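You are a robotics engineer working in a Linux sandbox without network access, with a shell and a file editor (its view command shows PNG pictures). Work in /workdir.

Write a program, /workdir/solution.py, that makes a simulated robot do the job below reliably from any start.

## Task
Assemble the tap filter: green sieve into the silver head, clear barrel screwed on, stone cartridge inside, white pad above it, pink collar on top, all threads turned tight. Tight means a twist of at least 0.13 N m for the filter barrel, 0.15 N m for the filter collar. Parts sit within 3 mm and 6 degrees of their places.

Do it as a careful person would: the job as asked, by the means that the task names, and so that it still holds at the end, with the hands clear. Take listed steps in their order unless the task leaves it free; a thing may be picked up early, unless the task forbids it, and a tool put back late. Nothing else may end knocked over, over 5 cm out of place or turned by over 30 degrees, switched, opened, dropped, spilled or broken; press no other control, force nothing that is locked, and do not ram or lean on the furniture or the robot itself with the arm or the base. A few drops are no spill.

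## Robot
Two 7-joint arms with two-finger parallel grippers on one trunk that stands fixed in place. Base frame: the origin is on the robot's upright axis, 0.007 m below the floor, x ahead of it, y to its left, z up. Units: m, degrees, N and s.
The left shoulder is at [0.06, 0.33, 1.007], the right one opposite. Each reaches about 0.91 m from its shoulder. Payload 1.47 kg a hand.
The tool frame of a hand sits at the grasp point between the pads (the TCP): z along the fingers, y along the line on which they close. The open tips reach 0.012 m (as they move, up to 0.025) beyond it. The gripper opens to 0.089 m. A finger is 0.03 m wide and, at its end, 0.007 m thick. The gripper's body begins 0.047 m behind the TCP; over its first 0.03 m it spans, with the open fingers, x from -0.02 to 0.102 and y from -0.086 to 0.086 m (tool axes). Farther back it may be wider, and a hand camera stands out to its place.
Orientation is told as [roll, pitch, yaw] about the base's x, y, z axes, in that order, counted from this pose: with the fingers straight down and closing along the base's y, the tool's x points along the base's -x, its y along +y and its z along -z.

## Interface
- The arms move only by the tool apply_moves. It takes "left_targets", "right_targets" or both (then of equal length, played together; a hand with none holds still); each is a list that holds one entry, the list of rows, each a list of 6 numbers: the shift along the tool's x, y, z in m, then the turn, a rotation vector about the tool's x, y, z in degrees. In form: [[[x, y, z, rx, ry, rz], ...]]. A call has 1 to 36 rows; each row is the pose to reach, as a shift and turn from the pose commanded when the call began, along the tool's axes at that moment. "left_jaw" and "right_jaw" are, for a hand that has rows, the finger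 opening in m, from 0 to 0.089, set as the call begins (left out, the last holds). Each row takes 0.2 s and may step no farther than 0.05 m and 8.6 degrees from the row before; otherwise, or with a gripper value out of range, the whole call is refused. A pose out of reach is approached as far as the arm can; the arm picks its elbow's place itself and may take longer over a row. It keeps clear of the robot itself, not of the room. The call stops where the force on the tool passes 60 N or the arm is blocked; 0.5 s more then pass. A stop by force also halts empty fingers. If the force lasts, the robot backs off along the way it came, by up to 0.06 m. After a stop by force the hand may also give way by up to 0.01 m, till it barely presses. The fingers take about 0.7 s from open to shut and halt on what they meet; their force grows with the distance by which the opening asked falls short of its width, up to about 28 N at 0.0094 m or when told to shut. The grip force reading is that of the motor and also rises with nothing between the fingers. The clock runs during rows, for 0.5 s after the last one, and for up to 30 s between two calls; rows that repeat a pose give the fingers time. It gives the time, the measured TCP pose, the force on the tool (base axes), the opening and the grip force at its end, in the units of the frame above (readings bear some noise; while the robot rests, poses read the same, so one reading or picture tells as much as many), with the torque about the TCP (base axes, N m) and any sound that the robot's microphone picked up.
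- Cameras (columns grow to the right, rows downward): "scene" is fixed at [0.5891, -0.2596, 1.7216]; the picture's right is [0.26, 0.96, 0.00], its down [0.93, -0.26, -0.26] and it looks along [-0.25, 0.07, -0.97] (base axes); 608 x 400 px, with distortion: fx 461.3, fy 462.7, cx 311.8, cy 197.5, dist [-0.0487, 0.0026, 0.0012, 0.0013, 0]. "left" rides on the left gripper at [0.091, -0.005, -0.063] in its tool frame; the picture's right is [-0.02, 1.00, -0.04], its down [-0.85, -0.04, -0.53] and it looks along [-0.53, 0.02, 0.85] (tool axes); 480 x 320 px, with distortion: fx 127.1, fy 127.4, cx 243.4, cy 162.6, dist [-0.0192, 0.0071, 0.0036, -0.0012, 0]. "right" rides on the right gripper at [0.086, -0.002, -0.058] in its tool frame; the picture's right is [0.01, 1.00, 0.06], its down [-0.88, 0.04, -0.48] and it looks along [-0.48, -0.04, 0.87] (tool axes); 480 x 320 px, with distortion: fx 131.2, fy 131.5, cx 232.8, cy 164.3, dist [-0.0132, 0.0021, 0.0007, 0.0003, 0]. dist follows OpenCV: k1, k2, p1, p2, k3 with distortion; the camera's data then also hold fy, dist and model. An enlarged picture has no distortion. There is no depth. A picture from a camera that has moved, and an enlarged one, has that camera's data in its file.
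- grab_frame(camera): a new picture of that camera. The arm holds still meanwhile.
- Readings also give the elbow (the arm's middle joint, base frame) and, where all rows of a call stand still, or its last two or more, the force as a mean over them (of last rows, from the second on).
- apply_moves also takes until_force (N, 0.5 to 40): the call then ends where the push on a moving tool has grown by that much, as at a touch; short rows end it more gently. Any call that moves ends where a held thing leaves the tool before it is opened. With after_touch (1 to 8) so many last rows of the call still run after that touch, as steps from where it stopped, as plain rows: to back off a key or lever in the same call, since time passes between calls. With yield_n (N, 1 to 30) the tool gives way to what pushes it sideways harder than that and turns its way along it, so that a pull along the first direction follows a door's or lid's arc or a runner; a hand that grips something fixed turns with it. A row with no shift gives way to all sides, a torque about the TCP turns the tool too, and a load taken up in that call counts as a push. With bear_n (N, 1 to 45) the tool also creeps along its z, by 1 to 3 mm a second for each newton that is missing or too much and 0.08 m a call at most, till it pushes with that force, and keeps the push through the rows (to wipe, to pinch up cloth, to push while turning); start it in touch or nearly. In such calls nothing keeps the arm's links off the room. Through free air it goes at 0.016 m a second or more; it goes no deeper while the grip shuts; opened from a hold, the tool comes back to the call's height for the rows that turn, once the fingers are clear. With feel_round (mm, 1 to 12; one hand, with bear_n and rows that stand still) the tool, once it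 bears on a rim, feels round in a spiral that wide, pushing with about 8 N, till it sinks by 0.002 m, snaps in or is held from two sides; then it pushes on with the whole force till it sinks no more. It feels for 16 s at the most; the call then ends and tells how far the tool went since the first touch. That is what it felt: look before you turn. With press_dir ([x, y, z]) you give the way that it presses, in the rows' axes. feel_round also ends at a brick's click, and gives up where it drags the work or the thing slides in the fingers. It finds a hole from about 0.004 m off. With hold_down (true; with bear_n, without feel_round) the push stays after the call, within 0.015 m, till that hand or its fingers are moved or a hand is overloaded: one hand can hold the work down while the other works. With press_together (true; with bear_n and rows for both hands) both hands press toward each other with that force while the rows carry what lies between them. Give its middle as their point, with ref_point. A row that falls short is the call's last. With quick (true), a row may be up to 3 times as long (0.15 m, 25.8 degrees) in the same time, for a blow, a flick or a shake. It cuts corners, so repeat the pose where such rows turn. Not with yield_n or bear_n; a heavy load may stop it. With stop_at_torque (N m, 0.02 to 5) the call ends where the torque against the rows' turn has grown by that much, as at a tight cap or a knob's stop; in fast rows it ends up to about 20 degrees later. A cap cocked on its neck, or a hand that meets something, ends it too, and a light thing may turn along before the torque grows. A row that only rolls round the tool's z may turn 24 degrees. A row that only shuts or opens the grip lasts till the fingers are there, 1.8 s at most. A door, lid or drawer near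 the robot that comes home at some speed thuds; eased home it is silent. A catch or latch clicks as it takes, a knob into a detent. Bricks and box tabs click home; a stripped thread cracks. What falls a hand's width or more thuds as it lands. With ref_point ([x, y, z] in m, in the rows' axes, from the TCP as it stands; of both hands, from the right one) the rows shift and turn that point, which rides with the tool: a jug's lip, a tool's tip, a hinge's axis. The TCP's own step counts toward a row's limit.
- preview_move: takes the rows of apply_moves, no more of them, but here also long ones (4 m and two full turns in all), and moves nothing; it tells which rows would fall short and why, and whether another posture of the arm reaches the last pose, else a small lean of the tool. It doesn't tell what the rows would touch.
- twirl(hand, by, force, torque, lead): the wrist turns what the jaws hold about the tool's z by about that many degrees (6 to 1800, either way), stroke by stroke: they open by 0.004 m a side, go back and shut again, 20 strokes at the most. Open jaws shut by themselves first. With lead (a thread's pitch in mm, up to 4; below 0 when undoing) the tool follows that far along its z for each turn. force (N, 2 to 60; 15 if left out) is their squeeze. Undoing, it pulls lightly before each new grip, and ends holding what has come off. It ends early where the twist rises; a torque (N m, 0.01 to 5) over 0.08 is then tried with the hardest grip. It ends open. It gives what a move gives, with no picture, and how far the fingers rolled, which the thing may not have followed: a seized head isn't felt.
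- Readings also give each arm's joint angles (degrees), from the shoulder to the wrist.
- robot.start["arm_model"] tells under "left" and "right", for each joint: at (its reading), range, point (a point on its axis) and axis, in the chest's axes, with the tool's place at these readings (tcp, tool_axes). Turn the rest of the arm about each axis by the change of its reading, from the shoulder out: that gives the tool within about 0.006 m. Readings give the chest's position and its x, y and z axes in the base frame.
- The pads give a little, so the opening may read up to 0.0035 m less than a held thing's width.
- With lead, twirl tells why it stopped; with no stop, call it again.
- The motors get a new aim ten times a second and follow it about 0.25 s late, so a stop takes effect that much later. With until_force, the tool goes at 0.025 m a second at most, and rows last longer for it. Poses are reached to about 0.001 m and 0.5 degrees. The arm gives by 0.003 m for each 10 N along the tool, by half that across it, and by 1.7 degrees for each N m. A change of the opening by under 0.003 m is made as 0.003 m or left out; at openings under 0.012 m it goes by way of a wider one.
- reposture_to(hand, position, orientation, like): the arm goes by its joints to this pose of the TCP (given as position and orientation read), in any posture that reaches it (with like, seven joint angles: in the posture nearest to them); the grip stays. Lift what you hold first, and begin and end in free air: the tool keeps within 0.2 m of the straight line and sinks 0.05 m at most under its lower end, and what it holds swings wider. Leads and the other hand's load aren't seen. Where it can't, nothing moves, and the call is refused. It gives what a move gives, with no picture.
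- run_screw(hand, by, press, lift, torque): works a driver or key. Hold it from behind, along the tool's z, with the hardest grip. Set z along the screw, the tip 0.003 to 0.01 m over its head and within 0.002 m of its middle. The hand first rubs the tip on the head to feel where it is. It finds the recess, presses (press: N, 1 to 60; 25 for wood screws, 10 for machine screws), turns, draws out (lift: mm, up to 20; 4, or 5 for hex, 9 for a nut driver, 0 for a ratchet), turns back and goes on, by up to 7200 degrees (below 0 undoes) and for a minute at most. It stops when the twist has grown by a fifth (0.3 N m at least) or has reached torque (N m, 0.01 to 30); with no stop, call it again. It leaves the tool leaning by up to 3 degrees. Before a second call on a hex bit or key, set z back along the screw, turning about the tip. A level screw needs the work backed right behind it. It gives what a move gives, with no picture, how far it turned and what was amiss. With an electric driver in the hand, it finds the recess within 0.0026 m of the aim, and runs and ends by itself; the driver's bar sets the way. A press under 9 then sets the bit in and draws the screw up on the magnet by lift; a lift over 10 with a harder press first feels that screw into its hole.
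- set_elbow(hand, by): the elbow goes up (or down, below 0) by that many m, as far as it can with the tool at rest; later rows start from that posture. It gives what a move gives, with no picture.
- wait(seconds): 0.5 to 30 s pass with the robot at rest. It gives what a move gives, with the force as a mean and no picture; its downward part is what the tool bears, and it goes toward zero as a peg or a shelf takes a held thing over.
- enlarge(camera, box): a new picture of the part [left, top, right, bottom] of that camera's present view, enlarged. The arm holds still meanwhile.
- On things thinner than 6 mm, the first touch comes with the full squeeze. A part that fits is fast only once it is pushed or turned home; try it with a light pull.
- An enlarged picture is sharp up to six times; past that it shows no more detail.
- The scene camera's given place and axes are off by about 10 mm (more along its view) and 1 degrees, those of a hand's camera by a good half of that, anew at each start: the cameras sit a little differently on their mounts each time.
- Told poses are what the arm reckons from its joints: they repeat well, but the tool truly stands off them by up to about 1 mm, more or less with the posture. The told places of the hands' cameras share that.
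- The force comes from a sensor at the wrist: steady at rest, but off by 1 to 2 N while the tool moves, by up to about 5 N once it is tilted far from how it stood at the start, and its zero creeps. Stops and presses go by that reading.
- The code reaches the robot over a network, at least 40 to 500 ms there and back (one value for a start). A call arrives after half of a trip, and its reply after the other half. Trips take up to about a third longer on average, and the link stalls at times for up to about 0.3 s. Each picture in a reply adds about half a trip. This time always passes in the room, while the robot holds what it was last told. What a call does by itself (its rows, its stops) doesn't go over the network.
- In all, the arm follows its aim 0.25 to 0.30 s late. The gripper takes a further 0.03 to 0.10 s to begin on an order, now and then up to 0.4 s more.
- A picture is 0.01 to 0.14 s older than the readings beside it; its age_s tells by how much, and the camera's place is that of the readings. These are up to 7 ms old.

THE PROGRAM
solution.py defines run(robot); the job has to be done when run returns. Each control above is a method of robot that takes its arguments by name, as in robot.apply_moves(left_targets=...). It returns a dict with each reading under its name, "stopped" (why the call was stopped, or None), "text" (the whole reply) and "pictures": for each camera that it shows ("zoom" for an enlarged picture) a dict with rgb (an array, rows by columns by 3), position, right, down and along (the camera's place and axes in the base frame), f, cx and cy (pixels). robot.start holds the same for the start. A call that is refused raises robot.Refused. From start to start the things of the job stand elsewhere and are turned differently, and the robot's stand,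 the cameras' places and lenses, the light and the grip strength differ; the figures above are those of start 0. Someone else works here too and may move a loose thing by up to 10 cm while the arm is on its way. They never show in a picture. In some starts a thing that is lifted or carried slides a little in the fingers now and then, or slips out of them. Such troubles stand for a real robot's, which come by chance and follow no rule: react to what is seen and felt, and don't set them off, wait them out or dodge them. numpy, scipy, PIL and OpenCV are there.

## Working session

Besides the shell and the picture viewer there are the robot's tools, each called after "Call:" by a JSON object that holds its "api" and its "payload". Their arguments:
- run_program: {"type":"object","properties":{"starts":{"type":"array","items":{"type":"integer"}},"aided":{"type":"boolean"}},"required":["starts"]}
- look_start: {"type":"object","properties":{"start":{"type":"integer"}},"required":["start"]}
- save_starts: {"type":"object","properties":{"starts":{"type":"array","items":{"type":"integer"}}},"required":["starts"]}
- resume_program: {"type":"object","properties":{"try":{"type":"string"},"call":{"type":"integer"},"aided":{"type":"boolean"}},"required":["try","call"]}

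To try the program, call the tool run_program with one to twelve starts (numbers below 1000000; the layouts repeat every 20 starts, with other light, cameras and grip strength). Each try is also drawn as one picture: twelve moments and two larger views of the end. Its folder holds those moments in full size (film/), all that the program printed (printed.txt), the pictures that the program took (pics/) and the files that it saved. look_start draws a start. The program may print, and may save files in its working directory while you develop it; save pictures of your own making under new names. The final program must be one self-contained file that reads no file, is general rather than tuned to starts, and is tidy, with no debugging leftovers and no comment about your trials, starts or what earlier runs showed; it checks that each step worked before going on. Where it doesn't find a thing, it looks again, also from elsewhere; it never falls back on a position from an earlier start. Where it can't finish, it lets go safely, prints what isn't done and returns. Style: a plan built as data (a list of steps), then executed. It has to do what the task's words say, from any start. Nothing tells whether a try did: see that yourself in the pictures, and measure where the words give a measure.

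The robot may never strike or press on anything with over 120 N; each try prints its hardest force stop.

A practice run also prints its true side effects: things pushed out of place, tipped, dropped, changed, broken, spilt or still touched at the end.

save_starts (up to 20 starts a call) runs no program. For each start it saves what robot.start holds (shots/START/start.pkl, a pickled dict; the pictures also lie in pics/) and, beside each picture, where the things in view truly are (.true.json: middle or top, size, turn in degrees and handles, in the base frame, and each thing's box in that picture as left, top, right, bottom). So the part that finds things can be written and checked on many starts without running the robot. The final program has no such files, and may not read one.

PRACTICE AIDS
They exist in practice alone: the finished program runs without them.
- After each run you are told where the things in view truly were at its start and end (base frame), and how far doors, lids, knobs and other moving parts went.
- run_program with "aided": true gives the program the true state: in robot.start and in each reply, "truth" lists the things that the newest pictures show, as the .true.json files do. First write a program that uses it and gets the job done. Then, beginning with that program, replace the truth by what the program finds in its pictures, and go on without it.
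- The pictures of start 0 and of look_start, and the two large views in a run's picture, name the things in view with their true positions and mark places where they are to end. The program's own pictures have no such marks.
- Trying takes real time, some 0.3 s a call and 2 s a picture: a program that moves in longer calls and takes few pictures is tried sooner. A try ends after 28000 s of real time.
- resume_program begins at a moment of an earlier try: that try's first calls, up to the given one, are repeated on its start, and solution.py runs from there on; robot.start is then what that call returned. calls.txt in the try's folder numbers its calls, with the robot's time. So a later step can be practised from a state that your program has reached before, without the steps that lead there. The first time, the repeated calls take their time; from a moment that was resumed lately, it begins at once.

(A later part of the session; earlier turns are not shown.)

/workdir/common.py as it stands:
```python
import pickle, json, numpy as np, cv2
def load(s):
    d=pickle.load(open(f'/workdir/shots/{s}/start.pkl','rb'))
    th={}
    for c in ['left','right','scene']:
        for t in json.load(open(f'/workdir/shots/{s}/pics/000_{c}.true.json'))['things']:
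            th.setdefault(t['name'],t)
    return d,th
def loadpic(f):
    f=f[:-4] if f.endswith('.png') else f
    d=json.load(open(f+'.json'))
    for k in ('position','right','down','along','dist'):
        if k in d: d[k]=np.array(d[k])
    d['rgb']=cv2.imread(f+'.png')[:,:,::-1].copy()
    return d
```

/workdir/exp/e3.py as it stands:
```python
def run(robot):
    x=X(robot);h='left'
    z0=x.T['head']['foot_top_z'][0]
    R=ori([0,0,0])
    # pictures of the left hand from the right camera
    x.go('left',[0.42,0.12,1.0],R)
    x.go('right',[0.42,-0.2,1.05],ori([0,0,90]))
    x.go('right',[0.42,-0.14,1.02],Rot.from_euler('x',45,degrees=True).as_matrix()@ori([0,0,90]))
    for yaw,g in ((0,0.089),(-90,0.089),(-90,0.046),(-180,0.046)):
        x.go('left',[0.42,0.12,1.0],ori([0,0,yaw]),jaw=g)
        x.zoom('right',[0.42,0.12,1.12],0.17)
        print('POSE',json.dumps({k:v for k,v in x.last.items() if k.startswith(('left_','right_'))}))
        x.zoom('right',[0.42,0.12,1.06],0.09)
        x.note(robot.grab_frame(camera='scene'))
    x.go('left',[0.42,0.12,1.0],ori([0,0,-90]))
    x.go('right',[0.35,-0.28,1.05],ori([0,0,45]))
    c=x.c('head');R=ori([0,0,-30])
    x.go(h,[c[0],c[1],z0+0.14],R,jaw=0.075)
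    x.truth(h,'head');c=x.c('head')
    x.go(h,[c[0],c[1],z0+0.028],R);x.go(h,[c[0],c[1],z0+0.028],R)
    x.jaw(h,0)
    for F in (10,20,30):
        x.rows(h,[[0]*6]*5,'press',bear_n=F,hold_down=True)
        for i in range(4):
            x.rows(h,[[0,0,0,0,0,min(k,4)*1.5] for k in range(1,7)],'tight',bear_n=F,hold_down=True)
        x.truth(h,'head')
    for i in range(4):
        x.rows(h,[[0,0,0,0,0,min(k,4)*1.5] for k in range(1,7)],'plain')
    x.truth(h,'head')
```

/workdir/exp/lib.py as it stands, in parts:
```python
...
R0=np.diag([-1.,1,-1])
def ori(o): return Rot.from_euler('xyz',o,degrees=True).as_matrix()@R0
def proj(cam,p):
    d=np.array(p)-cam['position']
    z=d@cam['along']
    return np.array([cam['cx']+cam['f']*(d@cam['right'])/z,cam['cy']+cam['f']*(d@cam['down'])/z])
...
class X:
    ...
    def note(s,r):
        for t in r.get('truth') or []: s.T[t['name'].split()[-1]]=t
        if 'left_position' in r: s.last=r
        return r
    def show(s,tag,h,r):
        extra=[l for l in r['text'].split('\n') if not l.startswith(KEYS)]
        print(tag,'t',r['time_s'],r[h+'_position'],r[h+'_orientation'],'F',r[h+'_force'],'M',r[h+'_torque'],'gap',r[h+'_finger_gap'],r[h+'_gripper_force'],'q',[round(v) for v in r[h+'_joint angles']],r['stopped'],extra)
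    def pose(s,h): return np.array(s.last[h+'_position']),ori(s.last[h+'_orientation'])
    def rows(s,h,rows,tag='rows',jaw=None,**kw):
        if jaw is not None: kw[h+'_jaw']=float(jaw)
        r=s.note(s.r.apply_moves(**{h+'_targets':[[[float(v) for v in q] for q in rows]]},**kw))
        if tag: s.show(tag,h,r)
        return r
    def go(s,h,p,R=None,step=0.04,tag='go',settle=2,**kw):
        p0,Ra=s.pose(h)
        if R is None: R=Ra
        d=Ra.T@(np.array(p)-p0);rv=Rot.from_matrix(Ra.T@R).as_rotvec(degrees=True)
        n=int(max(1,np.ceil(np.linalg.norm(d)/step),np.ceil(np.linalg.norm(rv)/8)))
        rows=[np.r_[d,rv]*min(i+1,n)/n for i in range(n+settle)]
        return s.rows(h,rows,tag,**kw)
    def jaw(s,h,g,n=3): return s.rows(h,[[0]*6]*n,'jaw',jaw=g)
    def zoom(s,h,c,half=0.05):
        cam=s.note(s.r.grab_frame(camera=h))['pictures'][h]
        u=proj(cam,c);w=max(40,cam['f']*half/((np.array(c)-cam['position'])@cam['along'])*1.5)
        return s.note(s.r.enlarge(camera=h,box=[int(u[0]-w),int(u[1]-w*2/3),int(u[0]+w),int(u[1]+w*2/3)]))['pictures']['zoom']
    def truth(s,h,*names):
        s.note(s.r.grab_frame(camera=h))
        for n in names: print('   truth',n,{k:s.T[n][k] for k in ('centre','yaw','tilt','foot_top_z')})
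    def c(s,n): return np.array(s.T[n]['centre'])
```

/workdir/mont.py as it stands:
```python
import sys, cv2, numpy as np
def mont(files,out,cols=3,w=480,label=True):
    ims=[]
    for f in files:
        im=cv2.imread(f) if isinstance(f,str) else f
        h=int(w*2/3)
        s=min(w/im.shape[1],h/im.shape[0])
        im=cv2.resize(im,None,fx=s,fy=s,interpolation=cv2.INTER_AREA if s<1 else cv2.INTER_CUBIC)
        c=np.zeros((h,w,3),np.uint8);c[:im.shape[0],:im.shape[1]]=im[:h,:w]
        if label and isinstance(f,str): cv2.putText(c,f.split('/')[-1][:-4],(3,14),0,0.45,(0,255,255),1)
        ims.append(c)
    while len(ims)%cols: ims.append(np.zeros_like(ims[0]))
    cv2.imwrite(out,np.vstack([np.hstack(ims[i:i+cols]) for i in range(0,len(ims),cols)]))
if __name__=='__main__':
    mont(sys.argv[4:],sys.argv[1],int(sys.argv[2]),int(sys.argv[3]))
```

```bash
cd /workdir; cat >> exp/lib.py <<'EOF'
class Kin:
    def __init__(s,m,chest):
        s.at=np.array(m['at']);s.pt=np.array(m['point'])+chest;a=np.array(m['axis']);s.ax=a/np.linalg.norm(a,axis=1)[:,None]
        s.tcp=np.array(m['tcp'])+chest;s.R=Rot.from_matrix(np.array(m['tool_axes']).T).as_matrix();s.range=np.array(m['range'])
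    def fk(s,q):
        Rs=Rot.from_rotvec(s.ax*np.radians(np.array(q)-s.at)[:,None]).as_matrix()
        R=np.eye(3);t=np.zeros(3);P=[];A=[]
        for i in range(7):
            P.append(R@s.pt[i]+t);A.append(R@s.ax[i])
            R=R@Rs[i];t=P[-1]-R@s.pt[i]
        return R@s.tcp+t,R@s.R,np.array(P),np.array(A)
    def ik(s,p,R,q0,free=(0,1,3,4,5,6)):
        q=np.array(q0,float);free=list(free)
        for it in range(100):
            p1,R1,P,A=s.fk(q)
            e=np.r_[p-p1,0.3*Rot.from_matrix(R@R1.T).as_rotvec()]
            if np.linalg.norm(e)<1e-5: break
            J=np.vstack([np.cross(A,p1-P).T,0.3*A.T])[:,free]
            d=np.linalg.solve(J.T@J+1e-5*np.eye(len(free)),J.T@e)
            q[free]+=np.degrees(d*min(1,0.3/np.abs(d).max()))
        q=(q+180)%360-180
        return q,np.linalg.norm(e)
def rep(x,h,p,R):
    k=Kin(x.model[h],np.array([0,0,1.007]))
    q0=np.array(x.last[h+'_joint angles']);q0[0]+=q0[2];q0[2]=0
    q,e=k.ik(np.array(p),R,q0)
    print('ik',q.round(),e)
    r=x.note(x.r.reposture_to(hand=h,position=[float(v) for v in p],orientation=Rot.from_matrix(R@R0).as_euler('xyz',degrees=True).tolist(),like=q.tolist()))
    x.show('rep',h,r);return r
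def zoom(s,h,c,half=0.05):
    cam=s.note(s.r.grab_frame(camera=h))['pictures'][h]
    H,W=cam['rgb'].shape[:2]
    u=proj(cam,c);w=max(40,cam['f']*half/((np.array(c)-cam['position'])@cam['along'])*1.5)
    return s.note(s.r.enlarge(camera=h,box=np.clip([u[0]-w,u[1]-w*2/3,u[0]+w,u[1]+w*2/3],0,[W,H,W,H]).astype(int).tolist()))['pictures']['zoom']
X.zoom=zoom
EOF
python3 - <<'EOF'
s=open('/workdir/exp/e3.py').read()
a=s.index("    x.go('left',[0.42,0.12,1.0],R)");b=s.index("    c=x.c('head');R=")
s=s[:a]+'''    x.model=robot.start['arm_model']
    rep(x,'left',[0.50,0.10,1.0],R)
    rep(x,'right',[0.42,-0.22,1.05],ori([0,0,0]))
    x.rows('right',[[0]*6]*20)
    x.go('right',[0.42,-0.22,0.95]);x.go('right',[0.42,-0.22,1.05]);x.go('right',[0.42,-0.22,0.95]);x.go('right',[0.42,-0.22,1.05])
    rep(x,'right',[0.36,-0.12,1.02],Rot.from_euler('z',55,degrees=True).as_matrix()@ori([0,-50,0]))
    for yaw,g in ((-35,0.089),(-125,0.089),(-125,0.046),(-215,0.046)):
        rep(x,'left',[0.50,0.10,1.0],ori([0,0,yaw]));x.jaw('left',g)
        x.zoom('right',[0.50,0.10,1.12],0.19)
        print('POSE',json.dumps({k:v for k,v in x.last.items() if k.startswith(('left_','right_'))}))
        x.zoom('right',[0.50,0.10,1.06],0.10)
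        x.note(robot.grab_frame(camera='scene'))
    rep(x,'right',[0.35,-0.28,1.05],ori([0,0,0]))
    rep(x,'left',[0.50,0.10,1.0],ori([0,0,-90]))
'''+s[b:].replace("R=ori([0,0,-30])","R=ori([0,0,-90])")
open('/workdir/exp/e3.py','w').write(s)
EOF
cat exp/lib.py exp/e3.py > solution.py
```

```text
(no output)
```

Call:
{"api": "run_program", "payload": {"starts": [10], "aided": true}}

```text
start 10: the program ran to its end; ended at 103 s after 66 calls; force stops 0; side effects: none; picture: runs/008_start10/film.png
truly, at the start (base frame, m): filter head middle [0.503, -0.077, 0.768], turned 68.0 degrees; filter sieve middle [0.475, -0.338, 0.766], turned -8.0 degrees; stone cartridge middle [0.472, -0.216, 0.772], turned -42.0 degrees; filter pad middle [0.335, -0.409, 0.761], turned 69.0 degrees; filter barrel middle [0.427, -0.037, 0.782], turned -16.0 degrees; filter collar middle [0.543, -0.258, 0.768], turned -50.0 degrees; measuring jug middle [0.662, -0.283, 0.828], turned -145.0 degrees; kitchen scale tare button middle [0.594, 0.066, 0.775], slid to -0.0 (shut 0.0, open 0.002); dial middle [0.704, -0.122, 0.803], turned to 0.0 degrees (shut 0.0, open 355.0); kitchen timer middle [0.704, -0.122, 0.773], turned -122.0 degrees; kitchen scale middle [0.66, 0.144, 0.765], turned -73.0 degrees; rice cooker heat dial middle [0.764, -0.392, 0.807], turned to 210.0 degrees (shut 210.0, open 0.0)
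truly, at the end (base frame, m): filter head middle [0.543, -0.003, 0.768], turned 49.0 degrees; filter sieve middle [0.475, -0.338, 0.766], turned -8.0 degrees; stone cartridge middle [0.472, -0.216, 0.772], turned -42.0 degrees; filter pad middle [0.335, -0.409, 0.761], turned 69.0 degrees; filter barrel middle [0.427, -0.037, 0.782], turned -16.0 degrees; filter collar middle [0.543, -0.258, 0.768], turned -50.0 degrees; kitchen scale tare button middle [0.594, 0.066, 0.775], slid to -0.0 (shut 0.0, open 0.002); kitchen timer middle [0.704, -0.122, 0.773], turned -122.0 degrees; dial middle [0.704, -0.122, 0.803], turned to 0.0 degrees (shut 0.0, open 355.0); measuring jug middle [0.662, -0.283, 0.828], turned -145.0 degrees; kitchen scale middle [0.66, 0.144, 0.765], turned -73.0 degrees; top drawer middle [0.529, 0.148, 0.625], slid to 0.0 (shut 0.0, open 0.38); middle drawer middle [0.496, 0.15, 0.478], slid to 0.0329 (shut 0.0, open 0.38); rice cooker heat dial middle [0.764, -0.392, 0.807], turned to 210.0 degrees (shut 210.0, open 0.0); food cupboard door middle [0.304, -0.302, 0.472], turned to 0.0 degrees (shut 0.0, open 88.0)
truly, parts that move: kitchen scale tare button slides from 0 (shut) to 2 (open) mm: -0 at the start, -0 to -0 on the way, -0 at the end; dial turns from 0 (shut) to 355 (open) degrees: 0 at the start, 0 to 0 on the way, 0 at the end; rice cooker heat dial turns from 210 (shut) to 0 (open) degrees: 210 at the start, 210 to 210 on the way, 210 at the end; top drawer slides from 0 (shut) to 380 (open) mm: 0 at the start, 0 to 0 on the way, 0 at the end; middle drawer slides from 0 (shut) to 380 (open) mm: 32.9 at the start, 32.9 to 32.9 on the way, 32.9 at the end; food cupboard door turns from 0 (shut) to 88 (open) degrees: 0 at the start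, 0 to 0 on the way, 0 at the end
 0.768], 'yaw': 49.0, 'tilt': 0, 'foot_top_z': [0.756, 0.78]}
press t 76.9 [0.5024, -0.0794, 0.7796] [0.6, -0.1, -113.8] F [-7.6, 5.9, 21.1] M [0.22, 0.19, 0.08] gap 0.0 22.5 q [35, 39, 9, 95, -8, 46, 114] None []
tight t 78.8 [0.5034, -0.0805, 0.7797] [0.5, -0.2, -119.8] F [-6.2, 3.3, 19.6] M [0.2, 0.12, 0.19] gap 0.0 22.1 q [34, 39, 10, 94, -8, 47, 108] None []
tight t 80.7 [0.5041, -0.0812, 0.7797] [0.8, -0.1, -125.9] F [-4.3, 2.0, 18.7] M [0.13, 0.12, 0.14] gap 0.0 22.0 q [34, 39, 11, 95, -10, 46, 103] None []
tight t 82.7 [0.5052, -0.0819, 0.7797] [0.8, 0.0, -131.9] F [-4.4, 1.3, 20.7] M [0.05, 0.1, 0.12] gap 0.0 22.0 q [33, 40, 12, 94, -11, 47, 97] None []
tight t 84.6 [0.5058, -0.0828, 0.7797] [1.2, 0.0, -137.9] F [-2.1, -0.3, 19.5] M [-0.04, 0.17, 0.15] gap 0.0 22.0 q [32, 40, 13, 94, -12, 46, 92] None []
   truth head {'centre': [0.543, -0.003, 0.768], 'yaw': 49.0, 'tilt': 0, 'foot_top_z': [0.756, 0.78]}
press t 86.5 [0.5059, -0.0828, 0.7796] [1.1, 0.0, -137.9] F [-6.9, 4.4, 30.1] M [0.08, 0.28, 0.13] gap 0.0 22.5 q [32, 40, 13, 94, -12, 46, 92] None []
tight t 88.5 [0.5065, -0.0841, 0.7797] [1.3, 0.1, -143.8] F [-5.5, 2.6, 30.2] M [0.11, 0.2, 0.25] gap 0.0 22.3 q [31, 40, 14, 94, -12, 46, 87] None []
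tight t 90.6 [0.507, -0.0849, 0.7798] [1.5, 0.2, -149.7] F [-3.4, 0.2, 29.0] M [-0.08, 0.34, 0.16] gap 0.0 21.4 q [30, 40, 16, 94, -13, 46, 81] None []
tight t 92.5 [0.5076, -0.0862, 0.7797] [1.8, 0.3, -155.8] F [-2.2, -1.9, 28.9] M [-0.12, 0.38, 0.14] gap 0.0 21.7 q [29, 40, 17, 94, -14, 46, 76] None []
tight t 94.5 [0.5078, -0.0873, 0.7799] [2.1, 0.3, -161.9] F [-0.2, -4.2, 27.6] M [-0.15, 0.37, 0.15] gap 0.0 21.8 q [28, 41, 18, 94, -15, 46, 70] None []
   truth head {'centre': [0.543, -0.003, 0.768], 'yaw': 49.0, 'tilt': 0, 'foot_top_z': [0.756, 0.78]}
plain t 96.7 [0.5079, -0.0886, 0.7798] [2.0, 0.6, -167.8] F [-1.0, -5.3, 28.9] M [-0.15, 0.37, 0.17] gap 0.0 22.3 q [27, 41, 19, 94, -16, 46, 65] None []
plain t 98.6 [0.508, -0.0898, 0.78] [1.9, 0.7, -173.7] F [0.9, -8.2, 27.7] M [-0.18, 0.3, 0.2] gap 0.0 21.8 q [26, 41, 20, 93, -17, 47, 60] None []
plain t 100.5 [0.5076, -0.0911, 0.78] [2.0, 1.2, -179.9] F [1.7, -9.1, 27.2] M [-0.17, 0.34, 0.2] gap 0.0 22.2 q [26, 42, 21, 93, -18, 46, 54] None []
plain t 102.5 [0.507, -0.0922, 0.7801] [1.9, 1.4, 174.2] F [0.9, -11.0, 26.9] M [-0.17, 0.29, 0.23] gap 0.0 22.1 q [25, 42, 22, 93, -19, 47, 49] None []
   truth head {'centre': [0.543, -0.003, 0.768], 'yaw': 49.0, 'tilt': 0, 'foot_top_z': [0.756, 0.78]}
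```

```bash
cd /workdir; head -n 40 runs/008_start10/printed.txt | grep -v POSE | cut -c1-200; python3 mont.py tmp/a.png 3 480 runs/008_start10/pics/*_zoom.png; cat runs/008_start10/calls.txt | sed -n 36,46p
```

```text
ik [  28.    4.    0.  107.   -0.   69. -152.] 1.1899666403087456e-06
rep t 2.0 [0.4992, 0.0998, 1.0004] [0.0, 0.0, -0.1] F [0.1, -0.1, 0.0] M [0.02, 0.01, 0.0] gap 0.0889 0.0 q [31, 4, -4, 107, 0, 69, -153] None []
ik [  17.  -20.    0.  123.   -0.   77. -163.] 4.789244207485137e-07
rep t 4.2 [0.4203, -0.2194, 1.05] [-0.1, 0.2, 0.2] F [-0.3, -0.8, -0.2] M [0.11, -0.04, 0.0] gap 0.0889 0.1 q [18, -20, -1, 123, 0, 77, -163] None []
rows t 8.9 [0.4202, -0.2196, 1.0503] [-0.1, 0.1, 0.2] F [0.2, -0.5, -0.4] M [0.08, 0.03, 0.01] gap 0.0889 0.0 q [18, -20, -1, 123, 0, 77, -163] None []
go t 10.7 [0.42, -0.22, 0.9495] [-0.1, 0.1, 0.2] F [-0.2, -0.3, 0.2] M [0.04, -0.03, 0.0] gap 0.0889 0.2 q [18, -17, -1, 137, 0, 60, -163] None []
go t 12.4 [0.4199, -0.2203, 1.0503] [0.0, 0.1, 0.2] F [-0.3, -0.4, -0.4] M [0.06, -0.04, 0.0] gap 0.0889 0.1 q [19, -20, -2, 123, -1, 77, -163] None []
go t 14.1 [0.4202, -0.22, 0.9497] [-0.1, 0.1, 0.2] F [-0.5, -0.1, -0.3] M [0.02, -0.08, 0.01] gap 0.0889 0.0 q [19, -17, -2, 137, -1, 60, -163] None []
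go t 15.8 [0.4196, -0.22, 1.0502] [0.0, 0.1, 0.2] F [-0.4, -0.4, -0.1] M [0.07, -0.07, 0.0] gap 0.0889 0.0 q [20, -20, -2, 123, -1, 77, -162] None []
ik [ 31. -52.   0. 168.  48.  25. 118.] 8.005647210078673e-08
rep t 22.3 [0.3598, -0.1202, 1.02] [-0.4, -49.8, 55.5] F [0.5, 0.1, -0.3] M [0.03, 0.03, 0.06] gap 0.0889 0.1 q [30, -52, 1, 167, 49, 25, 118] None []
ik [ 28.   4.   0. 107.  -0.  69. 173.] 7.352782486821437e-07
rep t 30.3 [0.4994, 0.0998, 1.0003] [0.2, -0.1, -35.2] F [-0.1, 0.0, 0.2] M [0.01, -0.02, 0.0] gap 0.0889 0.1 q [35, 4, -8, 107, 0, 69, 172] None []
jaw t 31.7 [0.4994, 0.0998, 1.0003] [0.2, -0.1, -35.2] F [-0.1, 0.0, 0.3] M [0.0, -0.01, 0.01] gap 0.0889 0.1 q [35, 4, -8, 107, 0, 69, 172] None []
ik [ 28.   4.   0. 107.  -0.  69.  83.] 6.575862853260566e-06
rep t 35.6 [0.4998, 0.0998, 1.0005] [0.1, -0.2, -125.2] F [0.1, -0.1, 0.1] M [0.02, 0.01, 0.0] gap 0.0889 0.0 q [32, 4, -4, 107, 0, 69, 82] None []
jaw t 37.0 [0.4998, 0.0998, 1.0005] [0.1, -0.2, -125.1] F [0.1, -0.1, 0.3] M [0.02, 0.01, 0.0] gap 0.0889 0.0 q [32, 4, -4, 107, 0, 69, 82] None []
ik [ 28.   4.   0. 107.  -0.  69.  83.] 3.956388144019892e-09
rep t 39.3 [0.4998, 0.0998, 1.0005] [0.1, -0.2, -125.1] F [-0.1, -0.1, 0.1] M [0.01, -0.02, 0.0] gap 0.0889 0.0 q [32, 4, -4, 107, 0, 69, 82] None []
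jaw t 41.0 [0.4998, 0.0998, 1.0005] [0.1, -0.2, -125.1] F [0.0, 0.0, 0.2] M [0.0, 0.0, 0.0] gap 0.0464 0.0 q [32, 4, -4, 107, 0, 69, 82] None []
ik [ 28.   4.   0. 107.  -0.  69.  -7.] 7.3234416803993325e-06
rep t 45.2 [0.4999, 0.0998, 1.0006] [0.1, -0.2, 145.1] F [-0.1, -0.1, 0.1] M [0.02, -0.02, 0.0] gap 0.0464 0.0 q [28, 4, -1, 106, 0, 70, -7] None []
jaw t 46.5 [0.4999, 0.0999, 1.0006] [0.1, -0.2, 145.2] F [-0.2, -0.1, 0.3] M [0.02, -0.03, 0.01] gap 0.0464 0.1 q [28, 4, -1, 106, 0, 70, -7] None []
ik [  10.  -37.    0.  135.    0.   81. -170.] 2.314985884266597e-09
rep t 54.3 [0.3497, -0.2801, 1.0506] [0.0, -0.2, -0.2] F [0.2, -0.1, -0.1] M [0.01, 0.04, 0.0] gap 0.0889 0.2 q [10, -37, 0, 136, 0, 81, -170] None []
ik [ 28.   4.   0. 107.  -0.  69. 118.] 4.464976390173943e-06
rep t 57.7 [0.4998, 0.1001, 1.0004] [0.0, -0.2, -90.0] F [-0.1, 0.0, 0.5] M [0.0, -0.03, 0.0] gap 0.0464 0.0 q [30, 4, -3, 107, 0, 69, 117] None []
go t 60.1 [0.5031, -0.0768, 0.895] [0.0, 0.4, -90.0] F [-0.2, 0.2, 0.3] M [-0.01, -0.04, 0.0] gap 0.0753 0.0 q [38, 29, 6, 89, -3, 62, 135] None []
   truth head {'centre': [0.503, -0.077, 0.768], 'yaw': 68.0, 'tilt': 0, 'foot_top_z': [0.756, 0.78]}
go t 62.1 [0.5032, -0.0773, 0.7838] [-0.2, -0.1, -90.0] F [-0.3, -0.1, 0.4] M [0.02, -0.05, 0.0] gap 0.0753 0.1 q [39, 38, 5, 95, -4, 47, 135] None []
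go t 63.4 [0.5033, -0.0774, 0.7841] [-0.1, -0.2, -90.0] F [-0.2, 0.0, 0.4] M [0.0, -0.02, 0.0] gap 0.0753 0.1 q [39, 38, 5, 95, -4, 47, 135] None []
jaw t 65.3 [0.5028, -0.0772, 0.7842] [0.2, -0.3, -90.0] F [-0.2, 0.1, 0.5] M [-0.02, -0.02, 0.0] gap 0.0 21.5 q [39, 38, 5, 95, -4, 47, 135] None []
press t 67.2 [0.503, -0.0776, 0.7794] [0.2, -0.1, -89.9] F [-4.3, 3.5, 11.1] M [0.24, 0.12, 0.05] gap 0.0 22.1 q [39, 38, 4, 95, -4, 47, 135] None []
tight t 69.1 [0.5034, -0.0785, 0.7797] [0.5, -0.1, -95.7] F [-2.2, 1.6, 9.5] M [0.11, 0.07, 0.07] gap 0.0 22.0 q [38, 38, 6, 95, -5, 46, 130] None []
tight t 71.0 [0.5034, -0.079, 0.7797] [0.5, -0.2, -101.8] F [-3.7, 0.9, 10.9] M [0.15, 0.07, 0.09] gap 0.0 21.8 q [37, 38, 7, 95, -6, 46, 125] None []
tight t 73.0 [0.5027, -0.0792, 0.7796] [0.5, -0.1, -107.8] F [-3.3, 1.0, 10.8] M [0.15, 0.06, 0.07] gap 0.0 21.5 q [36, 39, 8, 95, -7, 46, 119] None []
36 47.7 s grab_frame
37 54.3 s reposture_to
38 57.7 s reposture_to
39 60.1 s apply_moves
40 60.2 s grab_frame
41 62.1 s apply_moves
42 63.4 s apply_moves
43 65.3 s apply_moves
44 67.2 s apply_moves
45 69.1 s apply_moves
46 71.0 s apply_moves
```

View /workdir/tmp/a.png

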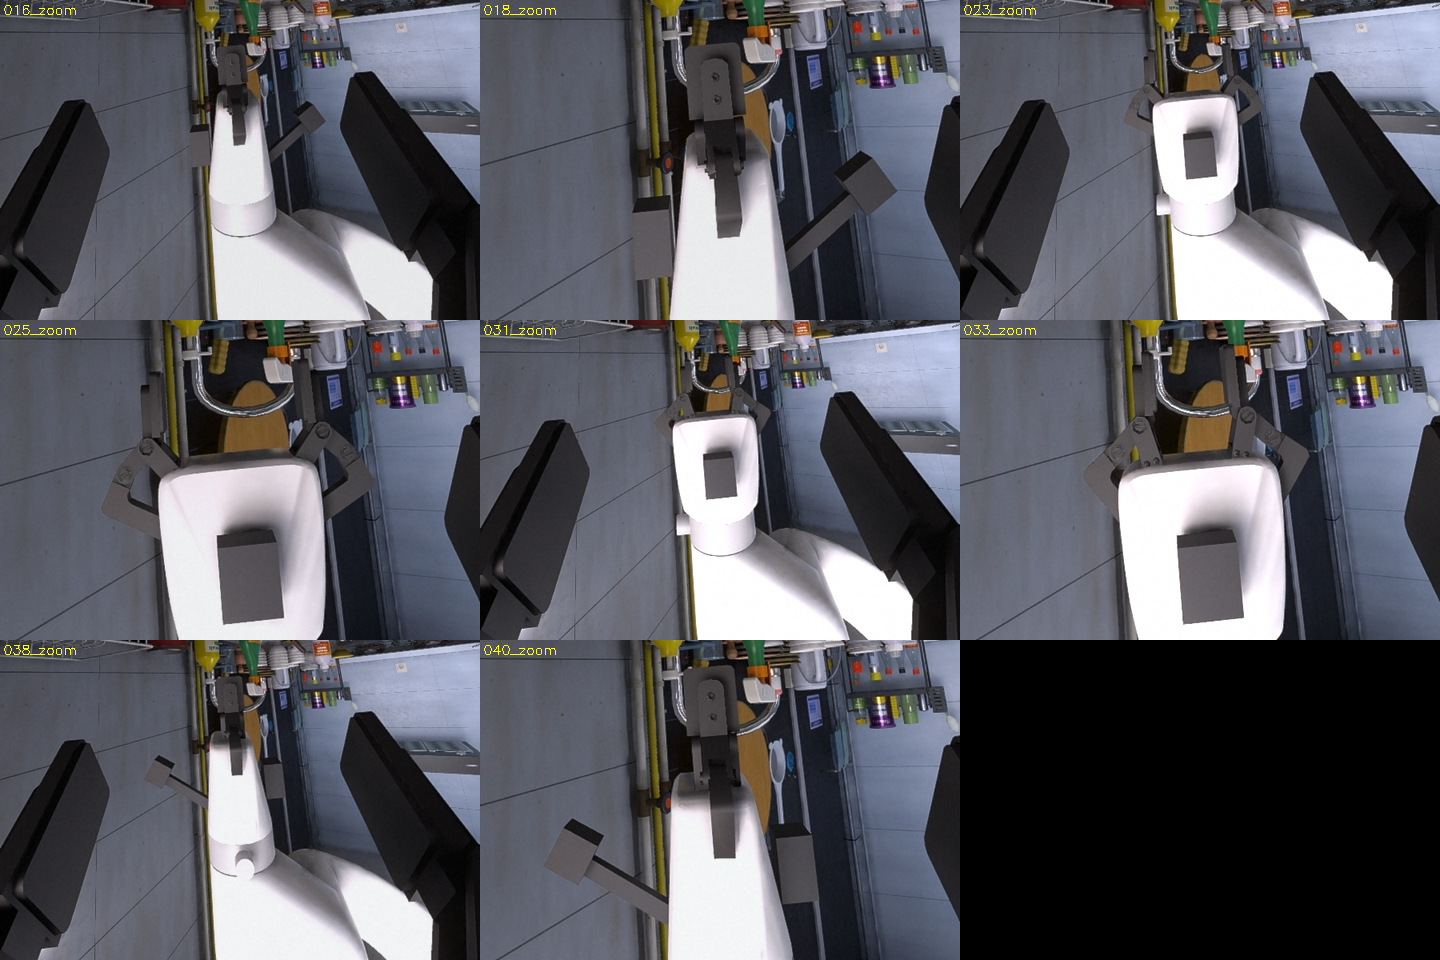

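```bash
cd /workdir; cat >> common.py <<'EOF'
from scipy.spatial.transform import Rotation as Rot
R0=np.diag([-1.,1,-1])
def ori(o): return Rot.from_euler('xyz',o,degrees=True).as_matrix()@R0
def project(cam,P):
    d=np.asarray(P,float)-cam['position']
    z=d@cam['along'];x=d@cam['right']/z;y=d@cam['down']/z
    if 'dist' in cam:
        k1,k2,p1,p2,k3=cam['dist'];r2=x*x+y*y;g=1+k1*r2+k2*r2*r2
        x,y=x*g+2*p1*x*y+p2*(r2+2*x*x),y*g+p1*(r2+2*y*y)+2*p2*x*y
    uv=np.stack([cam['cx']+cam['f']*x,cam['cy']+cam.get('fy',cam['f'])*y],-1)
    uv[z<=0]=-1e4
    return uv
def rectify(cam,o,a,b,na,nb):
    A,B=np.meshgrid(np.arange(na),np.arange(nb))
    P=np.asarray(o)+A[...,None]*np.asarray(a)+B[...,None]*np.asarray(b)
    uv=project(cam,P).astype(np.float32)
    return cv2.remap(cam['rgb'],uv[...,0],uv[...,1],cv2.INTER_CUBIC)
EOF
python3 - <<'EOF'
from common import *
poses=[json.loads(l[5:]) for l in open('runs/008_start10/printed.txt') if l.startswith('POSE')]
out=[]
for k,f,ax in ((0,'016',0),(1,'023',1),(2,'031',1),(3,'038',0)):
    cam=loadpic(f'runs/008_start10/pics/{f}_zoom')
    p=np.array(poses[k]['left_position']);R=ori(poses[k]['left_orientation'])
    s=0.0004
    im=rectify(cam,p-0.12*R[:,ax]-0.26*R[:,2],s*R[:,ax],s*R[:,2],600,750)[:,:,::-1].copy()
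    im=(255*(im/255.)**0.7).astype(np.uint8)
    for i in range(0,600,50):
        cv2.line(im,(i,0),(i,750),(0,160,0),1);cv2.putText(im,str(int(i*0.4-120)),(i,12),0,0.4,(0,0,255))
    for i in range(0,750,50):
        cv2.line(im,(0,i),(600,i),(0,160,0),1);cv2.putText(im,str(int(i*0.4-260)),(0,i),0,0.4,(0,0,255))
    out.append(im)
cv2.imwrite('tmp/a.png',np.hstack([out[1],out[2][:,100:500],out[3][:,:500]]))
EOF
```

```text
(no output)
```

View /workdir/tmp/a.png

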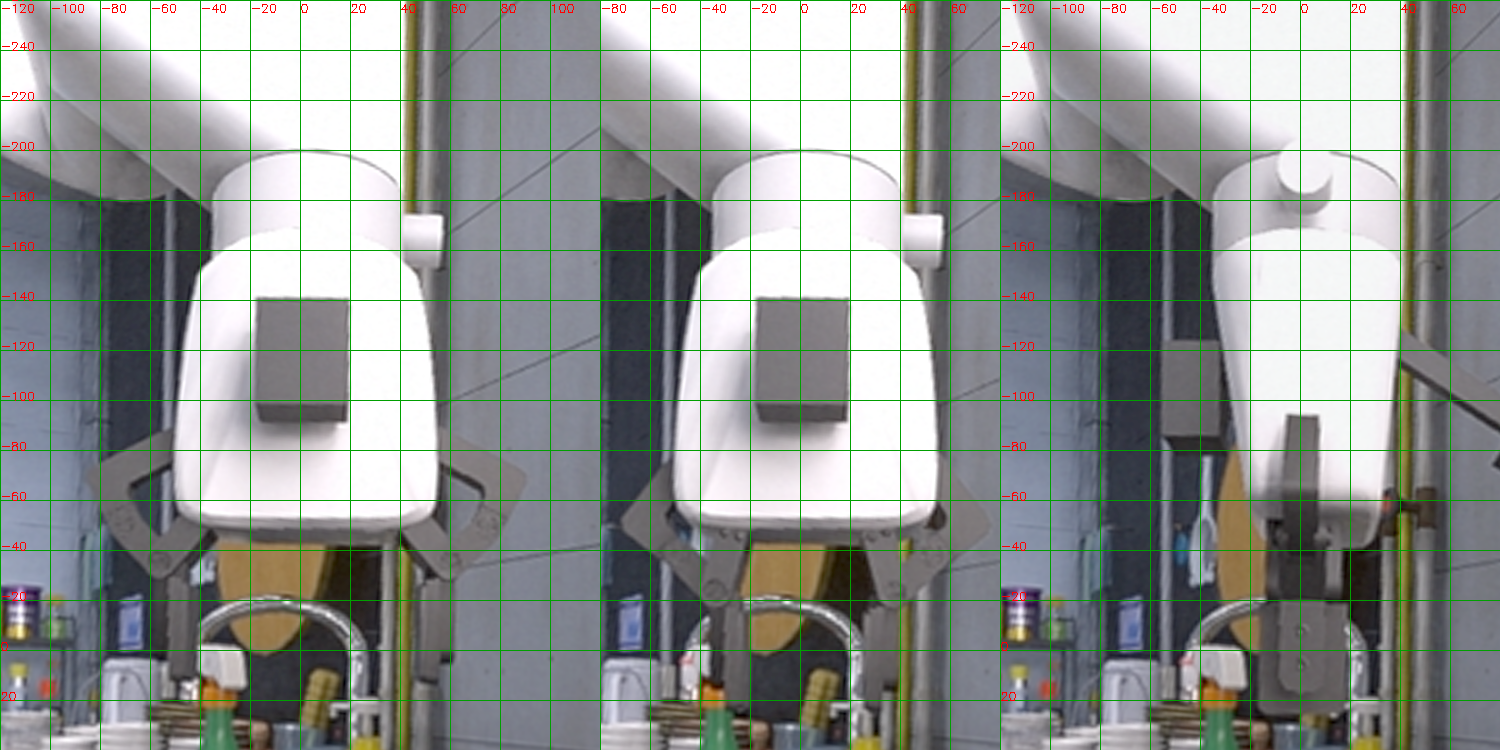

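```bash
cd /workdir; cat > exp/e4.py <<'EOF'
def run(robot):
    x=X(robot);h='left';x.model=robot.start['arm_model']
    z0=x.T['head']['foot_top_z'][0]
    rep(x,'right',[0.30,-0.28,1.05],ori([0,0,0]))
    c=x.c('head');R=ori([0,0,0])
    rep(x,h,[c[0],c[1],z0+0.2],R)
    x.go(h,[c[0],c[1],z0+0.08],R,jaw=0.07)
    x.truth(h,'head');c=x.c('head')
    x.go(h,[c[0],c[1],z0+0.08],R)
    x.go(h,[c[0],c[1],z0+0.03],R);x.go(h,[c[0],c[1],z0+0.03],R)
    x.jaw(h,0)
    for F in (10,20,30,40):
        x.rows(h,[[0]*6]*5,'press',bear_n=F,hold_down=True)
        for i in range(4):
            x.rows(h,[[0,0,0,0,0,-min(k,4)*1.5] for k in range(1,7)],'plain')
        x.truth(h,'head')
EOF
cat exp/lib.py exp/e4.py > solution.py
```

```text
(no output)
```

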